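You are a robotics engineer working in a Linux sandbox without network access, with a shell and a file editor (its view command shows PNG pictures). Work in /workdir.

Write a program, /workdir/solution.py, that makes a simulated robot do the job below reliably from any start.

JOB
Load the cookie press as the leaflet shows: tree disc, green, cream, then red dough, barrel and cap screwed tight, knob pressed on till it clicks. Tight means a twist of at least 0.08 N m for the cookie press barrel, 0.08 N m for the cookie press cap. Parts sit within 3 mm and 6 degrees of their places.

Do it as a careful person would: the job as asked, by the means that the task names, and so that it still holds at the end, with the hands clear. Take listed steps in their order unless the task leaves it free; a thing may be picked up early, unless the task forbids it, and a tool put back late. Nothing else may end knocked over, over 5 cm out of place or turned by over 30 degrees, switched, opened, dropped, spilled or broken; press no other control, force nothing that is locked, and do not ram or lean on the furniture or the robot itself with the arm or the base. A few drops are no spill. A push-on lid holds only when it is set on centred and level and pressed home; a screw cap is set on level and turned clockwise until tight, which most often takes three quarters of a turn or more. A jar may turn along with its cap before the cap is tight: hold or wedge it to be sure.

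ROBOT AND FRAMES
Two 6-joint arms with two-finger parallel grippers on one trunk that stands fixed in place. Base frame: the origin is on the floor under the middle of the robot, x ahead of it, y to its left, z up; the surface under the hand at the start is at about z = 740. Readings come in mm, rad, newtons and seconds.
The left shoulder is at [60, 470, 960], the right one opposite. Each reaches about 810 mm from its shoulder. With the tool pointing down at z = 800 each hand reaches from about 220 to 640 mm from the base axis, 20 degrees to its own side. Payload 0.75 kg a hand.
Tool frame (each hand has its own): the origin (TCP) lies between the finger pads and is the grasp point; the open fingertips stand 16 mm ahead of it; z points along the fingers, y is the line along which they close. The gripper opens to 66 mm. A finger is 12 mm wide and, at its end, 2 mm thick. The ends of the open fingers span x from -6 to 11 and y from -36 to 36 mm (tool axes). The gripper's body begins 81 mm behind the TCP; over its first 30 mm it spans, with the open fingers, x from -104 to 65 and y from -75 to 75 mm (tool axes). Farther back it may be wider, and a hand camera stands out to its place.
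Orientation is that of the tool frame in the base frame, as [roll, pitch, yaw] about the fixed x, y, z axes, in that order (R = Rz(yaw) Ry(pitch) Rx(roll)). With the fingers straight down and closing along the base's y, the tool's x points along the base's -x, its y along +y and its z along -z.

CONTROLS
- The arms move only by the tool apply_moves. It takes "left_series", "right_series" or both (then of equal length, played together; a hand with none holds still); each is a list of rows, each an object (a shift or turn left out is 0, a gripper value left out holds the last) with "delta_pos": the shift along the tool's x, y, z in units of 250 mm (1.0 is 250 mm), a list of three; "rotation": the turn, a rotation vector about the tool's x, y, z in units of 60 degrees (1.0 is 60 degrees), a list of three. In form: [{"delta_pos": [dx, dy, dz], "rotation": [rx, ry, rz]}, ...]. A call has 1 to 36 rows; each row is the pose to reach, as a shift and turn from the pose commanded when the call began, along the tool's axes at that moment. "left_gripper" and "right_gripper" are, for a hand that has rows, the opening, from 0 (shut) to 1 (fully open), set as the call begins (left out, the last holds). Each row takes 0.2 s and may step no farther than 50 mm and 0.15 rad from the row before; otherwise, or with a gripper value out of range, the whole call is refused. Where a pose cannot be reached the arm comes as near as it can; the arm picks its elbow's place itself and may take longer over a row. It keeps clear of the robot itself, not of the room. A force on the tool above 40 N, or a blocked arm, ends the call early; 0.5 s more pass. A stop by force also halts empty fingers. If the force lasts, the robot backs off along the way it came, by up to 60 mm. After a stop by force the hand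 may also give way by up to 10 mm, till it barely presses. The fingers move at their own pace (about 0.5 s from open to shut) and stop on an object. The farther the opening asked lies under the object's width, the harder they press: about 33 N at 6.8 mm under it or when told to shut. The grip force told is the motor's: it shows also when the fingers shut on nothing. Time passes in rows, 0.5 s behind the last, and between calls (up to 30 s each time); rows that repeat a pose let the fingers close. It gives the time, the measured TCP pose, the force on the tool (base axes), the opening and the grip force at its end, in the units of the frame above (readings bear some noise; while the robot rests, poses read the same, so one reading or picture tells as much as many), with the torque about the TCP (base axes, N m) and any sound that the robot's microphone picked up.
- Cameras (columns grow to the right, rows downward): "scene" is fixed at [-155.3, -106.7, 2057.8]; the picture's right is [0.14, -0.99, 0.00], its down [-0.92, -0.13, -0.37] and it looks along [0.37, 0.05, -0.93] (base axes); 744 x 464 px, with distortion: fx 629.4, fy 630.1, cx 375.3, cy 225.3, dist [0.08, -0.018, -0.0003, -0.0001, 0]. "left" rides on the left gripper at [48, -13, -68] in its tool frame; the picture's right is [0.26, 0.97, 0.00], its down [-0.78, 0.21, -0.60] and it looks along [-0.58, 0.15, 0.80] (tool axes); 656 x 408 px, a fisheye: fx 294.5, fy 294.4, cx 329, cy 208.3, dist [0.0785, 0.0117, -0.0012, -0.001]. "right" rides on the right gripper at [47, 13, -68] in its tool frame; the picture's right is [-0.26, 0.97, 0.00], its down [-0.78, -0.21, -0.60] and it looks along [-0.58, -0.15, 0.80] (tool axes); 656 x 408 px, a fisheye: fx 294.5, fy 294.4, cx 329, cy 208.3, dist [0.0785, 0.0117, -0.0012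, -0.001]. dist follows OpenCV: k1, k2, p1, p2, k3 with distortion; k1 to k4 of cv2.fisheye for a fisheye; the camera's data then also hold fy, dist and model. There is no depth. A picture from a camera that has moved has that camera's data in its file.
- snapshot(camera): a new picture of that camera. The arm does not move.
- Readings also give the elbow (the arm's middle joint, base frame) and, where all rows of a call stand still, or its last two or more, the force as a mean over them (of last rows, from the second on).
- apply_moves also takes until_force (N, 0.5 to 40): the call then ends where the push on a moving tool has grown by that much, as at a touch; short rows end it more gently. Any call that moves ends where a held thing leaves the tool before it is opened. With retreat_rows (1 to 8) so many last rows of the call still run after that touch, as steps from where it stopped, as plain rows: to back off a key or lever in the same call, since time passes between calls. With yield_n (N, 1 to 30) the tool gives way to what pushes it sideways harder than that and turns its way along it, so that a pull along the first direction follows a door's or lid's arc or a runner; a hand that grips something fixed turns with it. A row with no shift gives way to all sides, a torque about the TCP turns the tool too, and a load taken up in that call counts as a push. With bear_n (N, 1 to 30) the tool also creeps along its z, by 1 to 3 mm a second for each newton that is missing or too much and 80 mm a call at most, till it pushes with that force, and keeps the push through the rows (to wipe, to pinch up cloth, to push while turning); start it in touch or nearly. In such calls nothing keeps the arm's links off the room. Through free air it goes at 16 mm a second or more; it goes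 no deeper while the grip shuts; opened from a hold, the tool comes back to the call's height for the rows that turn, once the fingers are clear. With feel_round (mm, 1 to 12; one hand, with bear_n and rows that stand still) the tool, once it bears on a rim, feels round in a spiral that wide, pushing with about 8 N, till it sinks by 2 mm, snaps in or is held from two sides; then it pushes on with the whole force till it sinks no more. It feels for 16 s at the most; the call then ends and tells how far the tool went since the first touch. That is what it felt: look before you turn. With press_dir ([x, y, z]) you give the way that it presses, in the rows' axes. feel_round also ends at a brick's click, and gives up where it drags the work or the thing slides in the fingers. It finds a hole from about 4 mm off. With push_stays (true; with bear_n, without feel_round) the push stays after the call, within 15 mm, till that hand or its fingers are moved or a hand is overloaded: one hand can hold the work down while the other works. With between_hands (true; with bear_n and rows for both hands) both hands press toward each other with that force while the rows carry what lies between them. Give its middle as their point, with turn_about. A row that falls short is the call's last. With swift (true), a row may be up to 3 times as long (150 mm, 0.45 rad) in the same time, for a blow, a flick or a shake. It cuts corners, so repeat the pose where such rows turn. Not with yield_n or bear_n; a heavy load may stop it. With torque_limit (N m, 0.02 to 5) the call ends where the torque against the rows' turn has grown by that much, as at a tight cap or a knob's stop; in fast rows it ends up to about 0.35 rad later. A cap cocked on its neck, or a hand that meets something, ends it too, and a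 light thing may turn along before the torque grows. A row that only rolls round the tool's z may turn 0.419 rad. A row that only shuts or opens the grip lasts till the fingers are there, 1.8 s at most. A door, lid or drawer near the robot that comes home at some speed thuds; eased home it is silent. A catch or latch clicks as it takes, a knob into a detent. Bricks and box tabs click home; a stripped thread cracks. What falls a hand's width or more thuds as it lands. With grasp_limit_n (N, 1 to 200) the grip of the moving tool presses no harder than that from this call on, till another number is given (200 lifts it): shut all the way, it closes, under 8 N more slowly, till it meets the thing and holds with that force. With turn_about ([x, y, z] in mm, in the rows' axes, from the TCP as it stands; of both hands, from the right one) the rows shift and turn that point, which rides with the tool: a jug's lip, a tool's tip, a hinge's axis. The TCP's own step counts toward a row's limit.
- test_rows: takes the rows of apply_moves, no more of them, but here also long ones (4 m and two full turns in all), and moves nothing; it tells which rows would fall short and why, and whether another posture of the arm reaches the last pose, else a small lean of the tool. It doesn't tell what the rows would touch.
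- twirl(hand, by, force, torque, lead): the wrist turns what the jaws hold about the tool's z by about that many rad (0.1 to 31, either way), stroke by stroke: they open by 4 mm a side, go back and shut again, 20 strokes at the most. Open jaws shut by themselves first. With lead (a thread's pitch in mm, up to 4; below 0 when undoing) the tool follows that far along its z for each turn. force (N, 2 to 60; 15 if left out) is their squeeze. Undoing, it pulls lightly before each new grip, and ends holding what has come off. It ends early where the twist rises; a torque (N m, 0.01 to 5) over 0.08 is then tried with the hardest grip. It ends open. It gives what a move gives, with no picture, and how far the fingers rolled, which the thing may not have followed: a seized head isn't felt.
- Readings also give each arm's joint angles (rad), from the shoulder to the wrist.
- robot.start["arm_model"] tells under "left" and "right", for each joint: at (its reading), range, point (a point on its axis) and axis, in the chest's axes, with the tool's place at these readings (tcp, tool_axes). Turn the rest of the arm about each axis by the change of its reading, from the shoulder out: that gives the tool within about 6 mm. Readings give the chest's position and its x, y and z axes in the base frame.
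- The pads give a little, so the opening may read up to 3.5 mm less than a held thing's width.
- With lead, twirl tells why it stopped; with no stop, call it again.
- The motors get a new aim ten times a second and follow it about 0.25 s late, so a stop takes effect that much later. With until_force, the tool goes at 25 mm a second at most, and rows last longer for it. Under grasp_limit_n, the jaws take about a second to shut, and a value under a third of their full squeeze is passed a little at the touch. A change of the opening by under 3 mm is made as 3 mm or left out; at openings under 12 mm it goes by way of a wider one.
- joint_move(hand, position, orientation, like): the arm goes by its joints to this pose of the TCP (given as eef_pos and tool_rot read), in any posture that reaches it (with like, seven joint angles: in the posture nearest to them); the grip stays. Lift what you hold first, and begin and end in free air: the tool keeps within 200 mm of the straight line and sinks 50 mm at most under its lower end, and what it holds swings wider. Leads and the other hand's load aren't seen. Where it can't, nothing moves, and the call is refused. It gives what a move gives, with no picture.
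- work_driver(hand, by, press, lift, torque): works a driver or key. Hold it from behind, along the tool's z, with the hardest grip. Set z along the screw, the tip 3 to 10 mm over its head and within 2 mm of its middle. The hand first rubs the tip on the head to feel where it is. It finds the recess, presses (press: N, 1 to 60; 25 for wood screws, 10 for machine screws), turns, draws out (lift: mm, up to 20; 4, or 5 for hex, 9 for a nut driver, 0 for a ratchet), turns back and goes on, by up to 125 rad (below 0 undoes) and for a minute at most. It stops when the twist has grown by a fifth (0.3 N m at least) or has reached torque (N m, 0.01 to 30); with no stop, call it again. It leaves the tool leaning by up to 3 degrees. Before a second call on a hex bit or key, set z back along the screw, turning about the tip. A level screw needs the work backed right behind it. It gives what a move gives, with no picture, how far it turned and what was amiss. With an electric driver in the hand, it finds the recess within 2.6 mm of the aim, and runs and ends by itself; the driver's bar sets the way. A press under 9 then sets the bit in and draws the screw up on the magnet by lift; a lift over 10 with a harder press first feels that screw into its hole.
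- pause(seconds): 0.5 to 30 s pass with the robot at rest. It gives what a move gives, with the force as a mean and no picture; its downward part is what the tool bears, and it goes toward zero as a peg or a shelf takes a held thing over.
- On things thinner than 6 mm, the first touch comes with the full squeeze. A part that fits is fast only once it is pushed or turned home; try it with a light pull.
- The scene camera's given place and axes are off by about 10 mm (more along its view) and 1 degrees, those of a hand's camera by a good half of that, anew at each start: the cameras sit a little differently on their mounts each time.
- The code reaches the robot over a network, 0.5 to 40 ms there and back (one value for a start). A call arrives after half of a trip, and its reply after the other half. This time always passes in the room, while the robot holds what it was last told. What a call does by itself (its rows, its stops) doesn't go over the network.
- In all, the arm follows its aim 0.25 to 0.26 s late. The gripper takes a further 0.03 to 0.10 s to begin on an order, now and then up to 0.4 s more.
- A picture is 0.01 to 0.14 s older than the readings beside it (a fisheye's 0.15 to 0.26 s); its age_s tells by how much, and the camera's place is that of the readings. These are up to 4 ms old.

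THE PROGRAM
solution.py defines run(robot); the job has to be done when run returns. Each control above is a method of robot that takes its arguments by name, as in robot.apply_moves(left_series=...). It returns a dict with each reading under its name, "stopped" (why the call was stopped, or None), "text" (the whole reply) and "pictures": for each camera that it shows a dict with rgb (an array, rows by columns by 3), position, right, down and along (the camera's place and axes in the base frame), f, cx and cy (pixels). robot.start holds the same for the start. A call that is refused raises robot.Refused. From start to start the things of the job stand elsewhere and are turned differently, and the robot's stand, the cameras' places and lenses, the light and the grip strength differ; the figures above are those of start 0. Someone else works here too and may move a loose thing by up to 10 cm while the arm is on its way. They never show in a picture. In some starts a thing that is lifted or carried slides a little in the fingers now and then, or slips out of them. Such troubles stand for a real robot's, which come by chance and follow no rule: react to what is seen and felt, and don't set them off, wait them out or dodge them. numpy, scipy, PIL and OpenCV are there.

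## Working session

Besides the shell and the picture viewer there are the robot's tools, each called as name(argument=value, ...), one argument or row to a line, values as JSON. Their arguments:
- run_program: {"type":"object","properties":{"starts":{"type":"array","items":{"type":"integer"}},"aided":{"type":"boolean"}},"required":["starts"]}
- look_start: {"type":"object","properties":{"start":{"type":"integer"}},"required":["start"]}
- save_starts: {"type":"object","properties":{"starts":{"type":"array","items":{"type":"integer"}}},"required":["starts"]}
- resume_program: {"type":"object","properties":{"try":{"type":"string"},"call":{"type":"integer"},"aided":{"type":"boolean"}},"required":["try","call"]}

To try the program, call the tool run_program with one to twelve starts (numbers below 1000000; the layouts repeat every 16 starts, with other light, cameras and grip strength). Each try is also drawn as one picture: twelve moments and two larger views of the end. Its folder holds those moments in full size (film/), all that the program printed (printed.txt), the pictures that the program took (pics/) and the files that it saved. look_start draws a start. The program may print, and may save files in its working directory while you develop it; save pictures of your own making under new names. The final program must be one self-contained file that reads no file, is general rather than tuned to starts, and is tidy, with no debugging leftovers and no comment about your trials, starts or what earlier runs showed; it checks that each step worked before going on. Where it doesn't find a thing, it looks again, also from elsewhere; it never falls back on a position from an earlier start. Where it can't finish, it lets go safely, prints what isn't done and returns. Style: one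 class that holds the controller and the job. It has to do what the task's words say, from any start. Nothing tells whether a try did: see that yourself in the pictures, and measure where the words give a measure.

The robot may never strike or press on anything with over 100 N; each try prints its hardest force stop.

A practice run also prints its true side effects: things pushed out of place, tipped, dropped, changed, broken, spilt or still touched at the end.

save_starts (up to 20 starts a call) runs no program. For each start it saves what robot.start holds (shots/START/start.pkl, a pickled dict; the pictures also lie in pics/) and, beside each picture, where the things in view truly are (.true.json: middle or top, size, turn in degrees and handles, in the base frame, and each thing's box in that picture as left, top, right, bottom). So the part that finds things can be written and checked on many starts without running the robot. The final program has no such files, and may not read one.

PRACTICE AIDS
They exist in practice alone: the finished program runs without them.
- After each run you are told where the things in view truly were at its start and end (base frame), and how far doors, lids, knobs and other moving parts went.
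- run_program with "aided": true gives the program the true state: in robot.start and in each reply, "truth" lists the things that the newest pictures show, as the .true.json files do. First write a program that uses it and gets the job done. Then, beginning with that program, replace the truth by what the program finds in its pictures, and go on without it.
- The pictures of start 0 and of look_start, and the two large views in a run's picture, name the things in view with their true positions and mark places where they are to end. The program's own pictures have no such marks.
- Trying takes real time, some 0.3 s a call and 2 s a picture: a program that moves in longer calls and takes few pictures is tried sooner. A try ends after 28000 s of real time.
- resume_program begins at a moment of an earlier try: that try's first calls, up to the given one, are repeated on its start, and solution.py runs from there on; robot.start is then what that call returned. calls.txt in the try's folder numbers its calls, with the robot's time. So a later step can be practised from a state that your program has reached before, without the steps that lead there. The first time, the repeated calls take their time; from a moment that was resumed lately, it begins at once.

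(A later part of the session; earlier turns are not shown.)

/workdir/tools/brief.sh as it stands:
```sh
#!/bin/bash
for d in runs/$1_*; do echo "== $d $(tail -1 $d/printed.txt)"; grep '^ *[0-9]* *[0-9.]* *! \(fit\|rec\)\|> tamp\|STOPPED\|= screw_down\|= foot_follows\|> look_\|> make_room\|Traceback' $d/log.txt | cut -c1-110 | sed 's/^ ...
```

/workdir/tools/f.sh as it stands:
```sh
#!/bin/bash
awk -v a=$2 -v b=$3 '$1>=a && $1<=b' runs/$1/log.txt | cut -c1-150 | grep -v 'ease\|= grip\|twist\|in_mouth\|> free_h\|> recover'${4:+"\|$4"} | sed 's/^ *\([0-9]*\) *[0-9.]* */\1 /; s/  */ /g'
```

run_program(
  starts=[120,121,122,123,124,125,126,127,128,129,130,131],
  aided=true,
)

```text
start 120: the program ran to its end; ended at 1144 s after 612 calls; force stops 0; side effects: none; picture: runs/051_start120/film.png
truly, at the start (base frame, mm): cookie press foot middle [332.0, -131.0, 764.0], turned -153.0 degrees; tree disc middle [338.0, 148.0, 761.0], turned -50.0 degrees; chilled green dough middle [262.0, -471.0, 764.0], turned -85.0 degrees; chilled cream dough middle [453.0, -469.0, 764.0], turned 166.0 degrees; chilled red dough middle [421.0, -190.0, 764.0], turned 83.0 degrees; cookie press plunger middle [558.0, -182.0, 800.0], turned -22.0 degrees; cookie press barrel middle [567.0, 166.0, 772.0], turned 64.0 degrees; cookie press cap middle [515.0, -274.0, 763.0], turned 47.0 degrees; cookie press knob middle [513.0, 248.0, 764.0], turned -16.0 degrees; flower disc middle [338.0, 63.0, 761.0], turned -50.0 degrees; blue work board middle [409.0, -97.0, 750.0], turned -90.0 degrees; star disc middle [337.0, 233.0, 761.0], turned -50.0 degrees; cookie press leaflet middle [707.0, -135.0, 873.0], turned -86.0 degrees
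truly, at the end (base frame, mm): cookie press foot middle [287.0, -105.0, 764.0], turned -83.0 degrees; chilled green dough middle [288.0, -107.0, 778.0], turned -157.0 degrees; chilled cream dough middle [288.0, -104.0, 806.0], turned 98.0 degrees; chilled red dough middle [286.0, -106.0, 834.0], turned 20.0 degrees; cookie press plunger middle [288.0, -106.0, 898.0], turned 97.0 degrees; cookie press barrel middle [287.0, -105.0, 827.0], turned 123.0 degrees; cookie press cap middle [287.0, -105.0, 890.0], turned -19.0 degrees; cookie press knob middle [288.0, -106.0, 950.0], turned 23.0 degrees; star disc middle [337.0, 233.0, 761.0], turned -50.0 degrees
The cookie press is loaded.
1143.6 real 1449

start 121: the program ran to its end; ended at 338 s after 135 calls; force stops 0; side effects: none; picture: runs/051_start121/film.png
truly, at the start (base frame, mm): cookie press foot middle [447.0, -76.0, 764.0], turned 46.0 degrees; tree disc middle [371.0, 168.0, 761.0], turned -50.0 degrees; chilled green dough middle [311.0, -67.0, 764.0], turned -112.0 degrees; chilled cream dough middle [423.0, -228.0, 764.0], turned 149.0 degrees; chilled red dough middle [485.0, -357.0, 764.0], turned 78.0 degrees; cookie press plunger middle [511.0, -263.0, 800.0], turned -151.0 degrees; cookie press barrel middle [585.0, -54.0, 772.0], turned -172.0 degrees; cookie press cap middle [560.0, -348.0, 763.0], turned -175.0 degrees; cookie press knob middle [550.0, 233.0, 764.0], turned -158.0 degrees; flower disc middle [372.0, 83.0, 761.0], turned -50.0 degrees; blue work board middle [443.0, -77.0, 750.0], turned -90.0 degrees; star disc middle [371.0, 253.0, 761.0], turned -50.0 degrees
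truly, at the end (base frame, mm): cookie press foot middle [447.0, -76.0, 764.0], turned 46.0 degrees; tree disc middle [371.0, 168.0, 761.0], turned -50.0 degrees; chilled green dough middle [311.0, -67.0, 764.0], turned -112.0 degrees; chilled cream dough middle [423.0, -228.0, 764.0], turned 149.0 degrees; chilled red dough middle [485.0, -357.0, 764.0], turned 78.0 degrees; cookie press plunger middle [511.0, -263.0, 800.0], turned -151.0 degrees; cookie press barrel middle [585.0, -54.0, 772.0], turned -172.0 degrees; cookie press cap middle [560.0, -348.0, 763.0], turned -175.0 degrees; cookie press knob middle [550.0, 233.0, 764.0], turned -158.0 degrees; star disc middle [371.0, 253.0, 761.0], turned -50.0 degrees
Stopped, as a move fell short. Not fitted: disc, barrel, green, cream, red, plunger, cap, knob.
337.9 real 377

start 122: the program ran to its end; ended at 1400 s after 731 calls; force stops 0; side effects: none; picture: runs/051_start122/film.png
truly, at the start (base frame, mm): cookie press foot middle [589.0, 210.0, 764.0], turned -155.0 degrees; tree disc middle [421.0, 383.0, 761.0], turned -48.0 degrees; chilled green dough middle [398.0, -252.0, 764.0], turned 13.0 degrees; chilled cream dough middle [339.0, -22.0, 764.0], turned -166.0 degrees; chilled red dough middle [455.0, -87.0, 764.0], turned 76.0 degrees; cookie press plunger middle [631.0, 67.0, 800.0], turned -158.0 degrees; cookie press barrel middle [639.0, 445.0, 772.0], turned 148.0 degrees; cookie press cap middle [559.0, -181.0, 763.0], turned -123.0 degrees; cookie press knob middle [573.0, 430.0, 764.0], turned 177.0 degrees; flower disc middle [423.0, 298.0, 761.0], turned -48.0 degrees; blue work board middle [498.0, 140.0, 750.0], turned -88.0 degrees; star disc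 middle [418.0, 468.0, 761.0], turned -48.0 degrees
truly, at the end (base frame, mm): cookie press foot middle [383.0, -197.0, 764.0], turned 21.0 degrees; tree disc middle [383.0, -198.0, 762.0], turned 173.0 degrees; chilled green dough middle [383.0, -196.0, 778.0], turned -30.0 degrees; chilled cream dough middle [383.0, -196.0, 806.0], turned -69.0 degrees; chilled red dough middle [382.0, -197.0, 834.0], turned -179.0 degrees; cookie press plunger middle [382.0, -198.0, 898.0], turned 54.0 degrees; cookie press barrel middle [383.0, -197.0, 827.0], turned -157.0 degrees; cookie press cap middle [383.0, -197.0, 890.0], turned -73.0 degrees; cookie press knob middle [382.0, -198.0, 950.0], turned -95.0 degrees; star disc middle [419.0, 467.0, 761.0], turned -48.0 degrees; flower disc middle [423.0, 297.0, 761.0], turned -48.0 degrees
The cookie press is loaded.
1399.5 real 1798

start 123: the program ran to its end; ended at 954 s after 530 calls; force stops 0; side effects: none; picture: runs/051_start123/film.png
truly, at the start (base frame, mm): cookie press foot middle [333.0, 47.0, 764.0], turned 103.0 degrees; tree disc middle [285.0, 245.0, 761.0], turned -50.0 degrees; chilled green dough middle [344.0, -299.0, 764.0], turned -24.0 degrees; chilled cream dough middle [236.0, -2.0, 764.0], turned 25.0 degrees; chilled red dough middle [340.0, -90.0, 764.0], turned -118.0 degrees; cookie press plunger middle [419.0, -351.0, 800.0], turned 86.0 degrees; cookie press barrel middle [499.0, 69.0, 772.0], turned 160.0 degrees; cookie press cap middle [494.0, -77.0, 763.0], turned 118.0 degrees; cookie press knob middle [470.0, 356.0, 764.0], turned -177.0 degrees; blue work board middle [355.0, 0.0, 750.0], turned -90.0 degrees; flower disc middle [285.0, 160.0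, 761.0], turned -50.0 degrees; star disc middle [285.0, 330.0, 761.0], turned -50.0 degrees; cookie press leaflet middle [662.0, 54.0, 873.0], turned -87.0 degrees
truly, at the end (base frame, mm): cookie press foot middle [413.0, -175.0, 764.0], turned -48.0 degrees; chilled green dough middle [412.0, -175.0, 778.0], turned 2.0 degrees; chilled cream dough middle [412.0, -175.0, 806.0], turned -50.0 degrees; chilled red dough middle [413.0, -174.0, 834.0], turned 148.0 degrees; cookie press plunger middle [412.0, -175.0, 898.0], turned 9.0 degrees; cookie press barrel middle [413.0, -175.0, 827.0], turned 149.0 degrees; cookie press cap middle [413.0, -175.0, 890.0], turned -12.0 degrees; cookie press knob middle [412.0, -175.0, 950.0], turned 114.0 degrees; star disc middle [285.0, 330.0, 761.0], turned -50.0 degrees; flower disc middle [285.0, 160.0, 761.0], turned -50.0 degrees
The cookie press is loaded.
954.1 real 1242

start 124: the program ran to its end; ended at 1117 s after 608 calls; force stops 0; side effects: none; picture: runs/051_start124/film.png
truly, at the start (base frame, mm): cookie press foot middle [340.0, -17.0, 764.0], turned 153.0 degrees; tree disc middle [285.0, 195.0, 761.0], turned -50.0 degrees; chilled green dough middle [377.0, -244.0, 764.0], turned -1.0 degrees; chilled cream dough middle [222.0, -334.0, 764.0], turned 57.0 degrees; chilled red dough middle [341.0, -409.0, 764.0], turned -5.0 degrees; cookie press plunger middle [480.0, -122.0, 800.0], turned 98.0 degrees; cookie press barrel middle [485.0, -20.0, 772.0], turned 67.0 degrees; cookie press cap middle [504.0, -388.0, 763.0], turned 93.0 degrees; cookie press knob middle [383.0, 274.0, 764.0], turned -50.0 degrees; flower disc middle [285.0, 110.0, 761.0], turned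 -50.0 degrees; blue work board middle [355.0, -50.0, 750.0], turned -90.0 degrees; star disc middle [285.0, 280.0, 761.0], turned -50.0 degrees; cookie press leaflet middle [662.0, -56.0, 873.0], turned -86.0 degrees
truly, at the end (base frame, mm): cookie press foot middle [295.0, -96.0, 764.0], turned -141.0 degrees; tree disc middle [294.0, -96.0, 762.0], turned -14.0 degrees; chilled green dough middle [295.0, -95.0, 778.0], turned -112.0 degrees; chilled cream dough middle [295.0, -97.0, 806.0], turned -55.0 degrees; chilled red dough middle [295.0, -98.0, 834.0], turned -108.0 degrees; cookie press plunger middle [295.0, -97.0, 898.0], turned -4.0 degrees; cookie press barrel middle [295.0, -96.0, 827.0], turned 122.0 degrees; cookie press cap middle [295.0, -96.0, 890.0], turned -7.0 degrees; cookie press knob middle [295.0, -97.0, 950.0], turned 14.0 degrees
The cookie press is loaded.
1117.1 real 1511

start 125: the program ran to its end; ended at 1097 s after 597 calls; force stops 0; side effects: none; picture: runs/051_start125/film.png
truly, at the start (base frame, mm): cookie press foot middle [362.0, 20.0, 764.0], turned 38.0 degrees; tree disc middle [328.0, 298.0, 761.0], turned -49.0 degrees; chilled green dough middle [267.0, -125.0, 764.0], turned 118.0 degrees; chilled cream dough middle [321.0, -330.0, 764.0], turned -13.0 degrees; chilled red dough middle [402.0, -355.0, 760.0], turned -40.0 degrees; cookie press plunger middle [466.0, 212.0, 800.0], turned 23.0 degrees; cookie press barrel middle [550.0, 98.0, 772.0], turned -24.0 degrees; cookie press cap middle [468.0, -252.0, 763.0], turned -83.0 degrees; cookie press knob middle [522.0, 378.0, 764.0], turned 144.0 degrees; flower disc middle [329.0, 213.0, 761.0], turned -49.0 degrees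; blue work board middle [402.0, 55.0, 750.0], turned -89.0 degrees; star disc middle [326.0, 383.0, 761.0], turned -49.0 degrees
truly, at the end (base frame, mm): cookie press foot middle [401.0, -130.0, 764.0], turned 98.0 degrees; chilled green dough middle [401.0, -129.0, 778.0], turned -13.0 degrees; chilled cream dough middle [401.0, -131.0, 806.0], turned -83.0 degrees; chilled red dough middle [400.0, -131.0, 834.0], turned -29.0 degrees; cookie press plunger middle [401.0, -131.0, 898.0], turned -49.0 degrees; cookie press barrel middle [401.0, -130.0, 827.0], turned -81.0 degrees; cookie press cap middle [401.0, -130.0, 890.0], turned -154.0 degrees; cookie press knob middle [401.0, -131.0, 950.0], turned 121.0 degrees; star disc middle [326.0, 383.0, 761.0], turned -49.0 degrees; flower disc middle [329.0, 213.0, 761.0], turned -49.0 degrees
The cookie press is loaded.
1096.9 real 1448

start 126: the program ran to its end; ended at 1341 s after 685 calls; force stops 0; side effects: none; picture: runs/051_start126/film.png
truly, at the start (base frame, mm): cookie press foot middle [401.0, -5.0, 764.0], turned 116.0 degrees; tree disc middle [381.0, 239.0, 761.0], turned -50.0 degrees; chilled green dough middle [479.0, -221.0, 764.0], turned -7.0 degrees; chilled cream dough middle [417.0, -180.0, 764.0], turned 37.0 degrees; chilled red dough middle [276.0, -167.0, 760.0], turned -117.0 degrees; cookie press plunger middle [602.0, 4.0, 800.0], turned 103.0 degrees; cookie press barrel middle [547.0, 242.0, 772.0], turned -136.0 degrees; cookie press cap middle [576.0, -315.0, 763.0], turned 51.0 degrees; cookie press knob middle [578.0, 332.0, 764.0], turned -71.0 degrees; flower disc middle [381.0, 154.0, 761.0], turned -50.0 degrees; star disc middle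 [381.0, 324.0, 761.0], turned -50.0 degrees; blue work board middle [452.0, -6.0, 750.0], turned -90.0 degrees; cookie press leaflet middle [774.0, 4.0, 873.0], turned -86.0 degrees
truly, at the end (base frame, mm): cookie press foot middle [323.0, -65.0, 764.0], turned -169.0 degrees; chilled green dough middle [323.0, -64.0, 778.0], turned -77.0 degrees; chilled cream dough middle [323.0, -65.0, 806.0], turned -61.0 degrees; chilled red dough middle [324.0, -66.0, 834.0], turned -99.0 degrees; cookie press plunger middle [323.0, -66.0, 898.0], turned 115.0 degrees; cookie press barrel middle [323.0, -65.0, 827.0], turned 103.0 degrees; cookie press cap middle [323.0, -65.0, 890.0], turned -176.0 degrees; cookie press knob middle [323.0, -66.0, 950.0], turned -26.0 degrees; star disc middle [381.0, 324.0, 761.0], turned -50.0 degrees; flower disc middle [381.0, 154.0, 761.0], turned -50.0 degrees
The cookie press is loaded.
1341.5 real 1631

start 127: the program ran to its end; ended at 1122 s after 609 calls; force stops 0; side effects: none; picture: runs/051_start127/film.png
truly, at the start (base frame, mm): cookie press foot middle [394.0, 41.0, 764.0], turned 158.0 degrees; tree disc middle [335.0, 295.0, 761.0], turned -50.0 degrees; chilled green dough middle [283.0, 82.0, 764.0], turned 51.0 degrees; chilled cream dough middle [376.0, -65.0, 764.0], turned 6.0 degrees; chilled red dough middle [210.0, -142.0, 758.0], turned 89.0 degrees; cookie press plunger middle [517.0, 85.0, 800.0], turned -69.0 degrees; cookie press barrel middle [525.0, 206.0, 772.0], turned -156.0 degrees; cookie press cap middle [490.0, -67.0, 763.0], turned 88.0 degrees; cookie press knob middle [535.0, 360.0, 764.0], turned -174.0 degrees; blue work board middle [405.0, 50.0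, 750.0], turned -90.0 degrees; star disc middle [335.0, 380.0, 761.0], turned -50.0 degrees; flower disc middle [335.0, 210.0, 761.0], turned -50.0 degrees; cookie press leaflet middle [719.0, 78.0, 873.0], turned -85.0 degrees
truly, at the end (base frame, mm): cookie press foot middle [344.0, -218.0, 764.0], turned -141.0 degrees; chilled green dough middle [343.0, -219.0, 778.0], turned 30.0 degrees; chilled cream dough middle [345.0, -218.0, 806.0], turned -63.0 degrees; chilled red dough middle [343.0, -219.0, 834.0], turned 19.0 degrees; cookie press plunger middle [344.0, -219.0, 898.0], turned 164.0 degrees; cookie press barrel middle [344.0, -218.0, 827.0], turned -16.0 degrees; cookie press cap middle [344.0, -218.0, 890.0], turned -31.0 degrees; cookie press knob middle [344.0, -219.0, 950.0], turned 127.0 degrees; star disc middle [335.0, 380.0, 761.0], turned -50.0 degrees; flower disc middle [335.0, 210.0, 761.0], turned -50.0 degrees
The cookie press is loaded.
1122.1 real 1396

start 128: the program ran to its end; ended at 1143 s after 623 calls; force stops 0; side effects: none; picture: runs/051_start128/film.png
truly, at the start (base frame, mm): cookie press foot middle [456.0, 67.0, 764.0], turned 44.0 degrees; tree disc middle [284.0, 237.0, 761.0], turned -50.0 degrees; chilled green dough middle [286.0, -287.0, 764.0], turned 69.0 degrees; chilled cream dough middle [223.0, -379.0, 764.0], turned 76.0 degrees; chilled red dough middle [367.0, -135.0, 764.0], turned -33.0 degrees; cookie press plunger middle [502.0, -222.0, 800.0], turned -163.0 degrees; cookie press barrel middle [499.0, 208.0, 772.0], turned 123.0 degrees; cookie press cap middle [447.0, -355.0, 763.0], turned 107.0 degrees; cookie press knob middle [405.0, 321.0, 764.0],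 turned -21.0 degrees; blue work board middle [356.0, -7.0, 750.0], turned -90.0 degrees; flower disc middle [285.0, 152.0, 761.0], turned -50.0 degrees; star disc middle [283.0, 322.0, 761.0], turned -50.0 degrees; cookie press leaflet middle [685.0, 18.0, 873.0], turned -89.0 degrees
truly, at the end (base frame, mm): cookie press foot middle [296.0, -45.0, 764.0], turned -74.0 degrees; chilled green dough middle [295.0, -45.0, 778.0], turned -8.0 degrees; chilled cream dough middle [296.0, -46.0, 806.0], turned -2.0 degrees; chilled red dough middle [296.0, -46.0, 834.0], turned -130.0 degrees; cookie press plunger middle [296.0, -45.0, 898.0], turned 124.0 degrees; cookie press barrel middle [296.0, -45.0, 827.0], turned -77.0 degrees; cookie press cap middle [296.0, -45.0, 890.0], turned 38.0 degrees; cookie press knob middle [296.0, -45.0, 950.0], turned 162.0 degrees; star disc middle [283.0, 322.0, 761.0], turned -50.0 degrees; flower disc middle [285.0, 152.0, 761.0], turned -50.0 degrees
The cookie press is loaded.
1143.3 real 1552

start 129: the program ran to its end; ended at 1014 s after 543 calls; force stops 0; side effects: none; picture: runs/051_start129/film.png
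truly, at the start (base frame, mm): cookie press foot middle [541.0, -127.0, 764.0], turned -162.0 degrees; tree disc middle [385.0, 145.0, 761.0], turned -50.0 degrees; chilled green dough middle [489.0, -477.0, 764.0], turned 46.0 degrees; chilled cream dough middle [448.0, -218.0, 764.0], turned 7.0 degrees; chilled red dough middle [362.0, -213.0, 764.0], turned -130.0 degrees; cookie press plunger middle [511.0, -226.0, 800.0], turned 125.0 degrees; cookie press barrel middle [579.0, 38.0, 772.0], turned -143.0 degrees; cookie press cap middle [552.0, -341.0, 763.0], turned 77.0 degrees; cookie press knob middle [577.0, 189.0, 764.0], turned 23.0 degrees; flower disc middle [385.0, 60.0, 761.0], turned -50.0 degrees; blue work board middle [455.0, -100.0, 750.0], turned -90.0 degrees; star disc middle [385.0, 230.0, 761.0], turned -50.0 degrees
truly, at the end (base frame, mm): cookie press foot middle [336.0, -105.0, 764.0], turned 97.0 degrees; chilled green dough middle [337.0, -106.0, 778.0], turned -30.0 degrees; chilled cream dough middle [336.0, -107.0, 806.0], turned -45.0 degrees; chilled red dough middle [336.0, -106.0, 834.0], turned -11.0 degrees; cookie press plunger middle [336.0, -106.0, 898.0], turned 56.0 degrees; cookie press barrel middle [336.0, -105.0, 827.0], turned -124.0 degrees; cookie press cap middle [336.0, -105.0, 890.0], turned -144.0 degrees; cookie press knob middle [336.0, -106.0, 950.0], turned -176.0 degrees; star disc middle [385.0, 230.0, 761.0], turned -50.0 degrees
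The cookie press is loaded.
1013.8 real 1323

start 130: the program ran to its end; ended at 971 s after 522 calls; force stops 0; side effects: none; picture: runs/051_start130/film.png
truly, at the start (base frame, mm): cookie press foot middle [488.0, 27.0, 764.0], turned -141.0 degrees; tree disc middle [330.0, 312.0, 761.0], turned -50.0 degrees; chilled green dough middle [430.0, -345.0, 760.0], turned -175.0 degrees; chilled cream dough middle [433.0, -201.0, 764.0], turned -13.0 degrees; chilled red dough middle [239.0, -252.0, 764.0], turned -160.0 degrees; cookie press plunger middle [513.0, 231.0, 800.0], turned -108.0 degrees; cookie press barrel middle [534.0, 161.0, 772.0], turned -122.0 degrees; cookie press cap middle [540.0, -262.0, 763.0], turned -151.0 degrees; cookie press knob middle [402.0, 398.0, 764.0], turned 15.0 degrees; flower disc middle [330.0, 227.0, 761.0], turned -50.0 degrees; blue work board middle [400.0, 67.0, 750.0], turned -90.0 degrees; star disc middle [330.0, 397.0, 761.0], turned -50.0 degrees
truly, at the end (base frame, mm): cookie press foot middle [279.0, -89.0, 764.0], turned 164.0 degrees; chilled green dough middle [279.0, -90.0, 778.0], turned -160.0 degrees; chilled cream dough middle [277.0, -89.0, 806.0], turned -81.0 degrees; chilled red dough middle [279.0, -90.0, 834.0], turned 127.0 degrees; cookie press plunger middle [279.0, -90.0, 898.0], turned -105.0 degrees; cookie press barrel middle [279.0, -89.0, 827.0], turned 23.0 degrees; cookie press cap middle [279.0, -89.0, 890.0], turned -117.0 degrees; cookie press knob middle [279.0, -90.0, 950.0], turned -118.0 degrees; star disc middle [330.0, 397.0, 761.0], turned -50.0 degrees; flower disc middle [330.0, 227.0, 761.0], turned -50.0 degrees
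The cookie press is loaded.
970.7 real 1246

start 131: the program ran to its end; ended at 1048 s after 546 calls; force stops 0; side effects: none; picture: runs/051_start131/film.png
truly, at the start (base frame, mm): cookie press foot middle [359.0, 119.0, 764.0], turned 10.0 degrees; tree disc middle [385.0, 345.0, 761.0], turned -50.0 degrees; chilled green dough middle [550.0, -268.0, 764.0], turned -81.0 degrees; chilled cream dough middle [439.0, -207.0, 764.0], turned 99.0 degrees; chilled red dough middle [419.0, -46.0, 764.0], turned -64.0 degrees; cookie press plunger middle [573.0, 20.0, 800.0], turned -17.0 degrees; cookie press barrel middle [599.0, 142.0, 772.0], turned -145.0 degrees; cookie press cap middle [575.0, -50.0, 763.0], turned -90.0 degrees; cookie press knob middle [556.0, 465.0, 764.0], turned 106.0 degrees; flower disc middle [385.0, 260.0, 761.0], turned -50.0 degrees; blue work board middle [455.0, 100.0, 750.0], turned -90.0 degrees; star disc middle [385.0, 430.0, 761.0], turned -50.0 degrees
truly, at the end (base frame, mm): cookie press foot middle [329.0, -195.0, 764.0], turned 6.0 degrees; chilled green dough middle [329.0, -194.0, 778.0], turned -94.0 degrees; chilled cream dough middle [329.0, -194.0, 806.0], turned -27.0 degrees; chilled red dough middle [328.0, -195.0, 834.0], turned -18.0 degrees; cookie press plunger middle [329.0, -195.0, 898.0], turned -129.0 degrees; cookie press barrel middle [329.0, -195.0, 827.0], turned 80.0 degrees; cookie press cap middle [329.0, -195.0, 890.0], turned -171.0 degrees; cookie press knob middle [329.0, -195.0, 950.0], turned -10.0 degrees; star disc middle [385.0, 430.0, 761.0], turned -50.0 degrees; flower disc middle [385.0, 260.0, 761.0], turned -50.0 degrees
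The cookie press is loaded.
1048.0 real 1307
```

```bash
cd /workdir; tools/brief.sh 051; ls runs | grep 051
```

```text
== runs/051_start120 1143.6 real 1449
160 = screw_down  -> True|164 = foot_follows  -> False|203 ! fit_barrel barrel RuntimeError('the barrel is not where it was')|204 > look_for barrel|298 = screw_down  -> True|306 = foot_follows  -> True|532 = screw_down  -> True|

== runs/051_start121 337.9 real 377
58 > look_round|

== runs/051_start122 1399.5 real 1798
161 = screw_down  -> True|165 = foot_follows  -> False|229 ! fit_barrel barrel RuntimeError('the barrel has slid in the fingers')|239 > look_round|347 = screw_down  -> True|355 = foot_follows  -> True|551 ! fit_cap cap RuntimeError('the cap is not where it was')|552 > look_for cap|652 = screw_down  -> True|

== runs/051_start123 954.1 real 1242
169 = screw_down  -> True|177 = foot_follows  -> True|336 (right hand): the held thing left the tool|338 ! fit_cap cap RuntimeError('the cap has slipped from the hand')|341 > look_for cap|450 = screw_down  -> True|

== runs/051_start124 1117.1 real 1511
193 = screw_down  -> True|197 = foot_follows  -> False|310 = screw_down  -> True|318 = foot_follows  -> True|531 = screw_down  -> True|

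== runs/051_start125 1096.9 real 1448
154 = screw_down  -> True|158 = foot_follows  -> False|281 = screw_down  -> True|289 = foot_follows  -> True|518 = screw_down  -> True|

== runs/051_start126 1341.5 real 1631
200 = screw_down  -> True|208 = foot_follows  -> True|323 ! fit_dough red RuntimeError('the red has slid in the fingers')|333 > look_round|530 = screw_down  -> True|600 ! fit_knob knob RuntimeError('the rod is not between the fingers')|603 > look_round|

== runs/051_start127 1122.1 real 1396
186 = screw_down  -> True|194 = foot_follows  -> True|227 ! fit_dough green RuntimeError('the green is not where it was')|228 > look_for green|525 = screw_down  -> True|

== runs/051_start128 1143.3 real 1552
169 = screw_down  -> True|173 = foot_follows  -> False|234 (left hand): the held thing left the tool|236 ! fit_barrel barrel RuntimeError('the barrel has slipped from the hand')|239 > look_for barrel|313 = screw_down  -> True|321 = foot_follows  -> True|548 = screw_down  -> True|

== runs/051_start129 1013.8 real 1323
210 = screw_down  -> True|218 = foot_follows  -> True|315 ! fit_dough red RuntimeError('the red has slid in the fingers')|317 (right hand): the held thing left the tool|319 ! recover red RuntimeError('the red has slipped from the hand')|322 > look_for red|464 = screw_down  -> True|

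== runs/051_start130 970.7 real 1246
194 = screw_down  -> True|202 = foot_follows  -> True|442 = screw_down  -> True|

== runs/051_start131 1048.0 real 1307
58 > look_round|211 = screw_down  -> True|219 = foot_follows  -> True|469 = screw_down  -> True|

051_start120
051_start121
051_start122
051_start123
051_start124
051_start125
051_start126
051_start127
051_start128
051_start129
051_start130
051_start131
```

```bash
cd /workdir; tools/f.sh 051_start121 40 140 | cut -c1-220 | tail -120
```

```text
58 = locate {'disc': ('disc', (-0.61, -0.27, 4.87)), 'flower': ('disc', (0.67, 0.04, 4.3)), 'star': ('disc', (0.0, -0.7, 5.1)), 'green': (
58 > look_round 
99 = locate [disc,flower,star,green] [v23,v24,v25,v26] -> [star] 
131 ! look_round RuntimeError('a move fell short')
131 ! survey RuntimeError('a move fell short')
131 > stand_down 
135 DONE
```

```bash
cd /workdir; grep -n "" runs/051_start121/log.txt | sed -n 1,400p | cut -c1-260 | tail -90; cat src/65_survey.py
```

```text
1:   0    0.0  > survey 
2:  58  118.2    = locate {'disc': ('disc', (-0.61, -0.27, 4.87)), 'flower': ('disc', (0.67, 0.04, 4.3)), 'star': ('disc', (0.0, -0.7, 5.1)), 'green': ('dough', (-0.32, -0.31, 4.89)), 'red': ('dough', (0.49, 0.09, 4.51)), 'foot': ('foot', (0.15, -0.15, 4.25)),
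3:  58  118.2    > look_round 
4:  99  238.4      = locate [disc,flower,star,green] [v23,v24,v25,v26] -> [star] 
5: 131  324.5    ! look_round  RuntimeError('a move fell short')
6: 131  324.5  ! survey  RuntimeError('a move fell short')
7: 131  324.5  > stand_down 
8: 131  324.5    > free_hands 
9: 135  337.9  DONE
    # ------------------------------------------------------------ looking

    def park_pose(self, arm):
        return solve(arm, np.array([250.0, -470 * SIDE[arm.hand], 1040.0]), pointing(0.0))

    def viewpoint(self, arm, target, azimuth, tilt, roll, distance):
        """A posture whose camera has the target well in view, leaning the tool out as far as it must."""
        for lean in np.arange(0, 1.2, 0.1):
            axes = rot(np.cross(heading(bearing(arm.hand, target)), UP) * lean) @ pointing(azimuth, tilt, roll)
            ray = axes @ unit(np.array([-0.38, 0.1 * -SIDE[arm.hand], 1.0]))
            q = solve(arm, target - ray * distance - axes @ arm.mount[0], axes)
            if within_limits(q):
                return q
        return None

    def viewpoints(self, arm, wishes):
        """Postures for those of the wished views that keep the hand well above everything."""
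        extra = max([865.0] + [on_axis(body, body.shape.height)[2] for body in self.parts.values()]) - 865
        postures = [self.viewpoint(arm, *wish[:-1], wish[-1] + extra) for wish in wishes]
        poses = [(q, tool_pose(arm, q)[0]) for q in postures if q is not None]
        return [q for q, p in poses if p[2] > 925 + extra and p[0] < self.board[0] + 65 + (p[2] - TABLE_Z) * 0.72]

    def board_postures(self, arm, shift=(0, 0)):
        s, centre = SIDE[arm.hand], np.r_[self.board[:2] + shift, BOARD_Z]
        return self.viewpoints(arm, [(centre + [ahead, -s * aside, 0], s * azimuth, tilt, s * roll, distance)
                                     for ahead, aside, azimuth, tilt, roll, distance in SURVEY])

    def survey_views(self, arm, postures):
        views = []
        for i, q in enumerate(postures):
            self.play(arm, self.swing(arm, q) + [q, q], **{arm.hand + "_gripper": 1.0 if i % 3 == 0 else 0.2})
            views.append(self.snap(arm))
        self.play(arm, self.swing(arm, self.park_pose(arm)), **{arm.hand + "_gripper": 1.0})
        return views

    def survey(self):
        """Looks the board over with both hand cameras, calibrates the arms by it and finds the parts."""
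        for arm in self.arms:
            self.anchor(arm)
            self.play(arm, self.swing(arm, self.raised(arm, arm.goal, 1040)))
            self.play(arm, self.swing(arm, self.park_pose(arm)))
        views = []
        for arm in self.arms:
            s = SIDE[arm.hand]
            mine = self.survey_views(arm, [solve(arm, np.array([x, -s * y, 1040.0]), pointing(0.0))
                                           for x, y in ((230, 390), (400, 300), (260, 100))])
            find_mount(arm, mine)
            views += mine
        self.board = find_board(views)
        for arm in self.arms:
            views += self.survey_views(arm, self.board_postures(arm))
        calibrate(self.arms, views, self.board, [], (60, 40, 25, 15, 8, 4, 3))
        for arm in self.arms:
            arm.balance = find_balance([view for view in views if view.arm is arm], self.board)
        missing = self.locate(PARTS, views)
        landmarks = [body for body in self.parts.values() if body.axis[2] > 0.999 and body.match > 0.5]
        for body in landmarks:
            body.axis, body.base[2] = UP, np.round(body.base[2], -1)
        calibrate(self.arms, views, self.board, landmarks, (4, 3, 2, 2))
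        if missing:
            self.look_round()
        self.pedestals = [self.parts[name] for name in ("disc", "flower", "star") if name in self.parts]

    def locate(self, names, views):
        """Confirms the named parts where they were, or searches the views. Returns those not surely found."""
        chart, sought, unsure = tint_map(views, self.board), {}, []
        for name in names:
            old = self.parts.pop(name, None)
            body = old and find_again(old, views, self.others(name))
            if body:
                self.parts[name] = body
            else:
                sought[name] = old
        for name, old in sought.items():
            body = find_part(name, old, views, self.board, chart, self.others(name))
            if body and old and name == "barrel" and body.axis @ old.axis < 0:
                body = Record(**{**vars(body), **vars(flipped(body))})
            if body or old:
                self.parts[name] = body or old
            if not body or body.match < sure_match(body.shape):
                unsure.append(name)
        return unsure

    def views_from(self, arm, postures):
        views = []
        for i, q in enumerate(postures):
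            self.travel(arm, q, 66 if i % 3 == 0 else 14)
            views.append(self.snap(arm))
        return views

    def look_round(self):
        """Looks for all loose parts again, and from ever other places while one is missing."""
        names, views = [name for name in PARTS if name not in self.fitted], []
        for attempt in range(len(OUTLOOKS)):
            if names and (attempt < 2 or any(name in SEATS and name not in self.parts for name in names)):
                shift = next(self.outlooks)
                for arm in self.arms:
                    views += self.views_from(arm, self.board_postures(arm, shift))
                names = self.locate(names, views[-36:])
        for name in names:
            if name not in SEATS:
                self.parts.pop(name, None)
            elif name not in self.parts:
                raise RuntimeError("the %s is nowhere to be seen" % name)
            else:
                self.parts[name].doubt = 0.0

    def look_for(self, name):
        """Searches for a part round the place where it was last seen, and then all over the board."""
        spot = np.r_[middle(self.parts[name])[:2], BOARD_Z]
        arm = min(self.arms, key=lambda arm: radius(arm.hand, spot))
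        azimuth = bearing(arm.hand, spot)
        wishes = [(spot + heading(azimuth + angle) * 50, azimuth, 0.0, roll, 350)
                  for angle, roll in ((0, 0), (1.6, 0.7), (3.1, 0), (-1.6, -0.7))]
        views = self.views_from(arm, self.viewpoints(arm, wishes))
        if len(views) < 3 or self.locate([name], views):
            self.look_round()

    def watch(self, arm):
        """Takes a picture and makes sure that no bare board shows in it where a part should be."""
        view = self.snap(arm)
        near = {name: body for name, body in self.parts.items()
                if norm(middle(body) - view.eye) < 350 and not body.doubt}
        bodies, masked = [*near.values()] + ([in_hand(arm)] if arm.held else []), Record(**vars(view))
        mask_fingers(masked, [body for body in bodies if body.shape.kind in ("barrel", "press")])
        for name, body in near.items():
            if is_missing(body, masked):
                raise self.lost(name)
        return view

    def lost(self, name):
        """Notes that a part has left its place, and returns the error to raise."""
        self.parts[name].doubt = 100.0
        return RuntimeError("the %s is not where it was" % name)

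    def others(self, name):
        return [body for other, body in self.parts.items() if other != name]

    def screens(self, name, view):
        """The bodies that may hide a part in a view, with the one in that hand."""
        near = [body for body in self.others(name) if norm(middle(body) - middle(self.parts[name])) < 220]
        return near + ([in_hand(view.arm, view.q)] if view.arm.held else [])

    def refit(self, name, views, reach=7.0):
        """Finds a part again in close views, near where it was."""
        body, screens = self.parts[name], self.screens(name, views[-1])
        body = settle_fit(search_body(body, views, lattice(np.eye(3), (reach, reach, 0), 0.7), screens), views, screens)
        if body.match < 0.7 * sure_match(body.shape):
            raise self.lost(name)
        self.parts[name] = body
        return body
```

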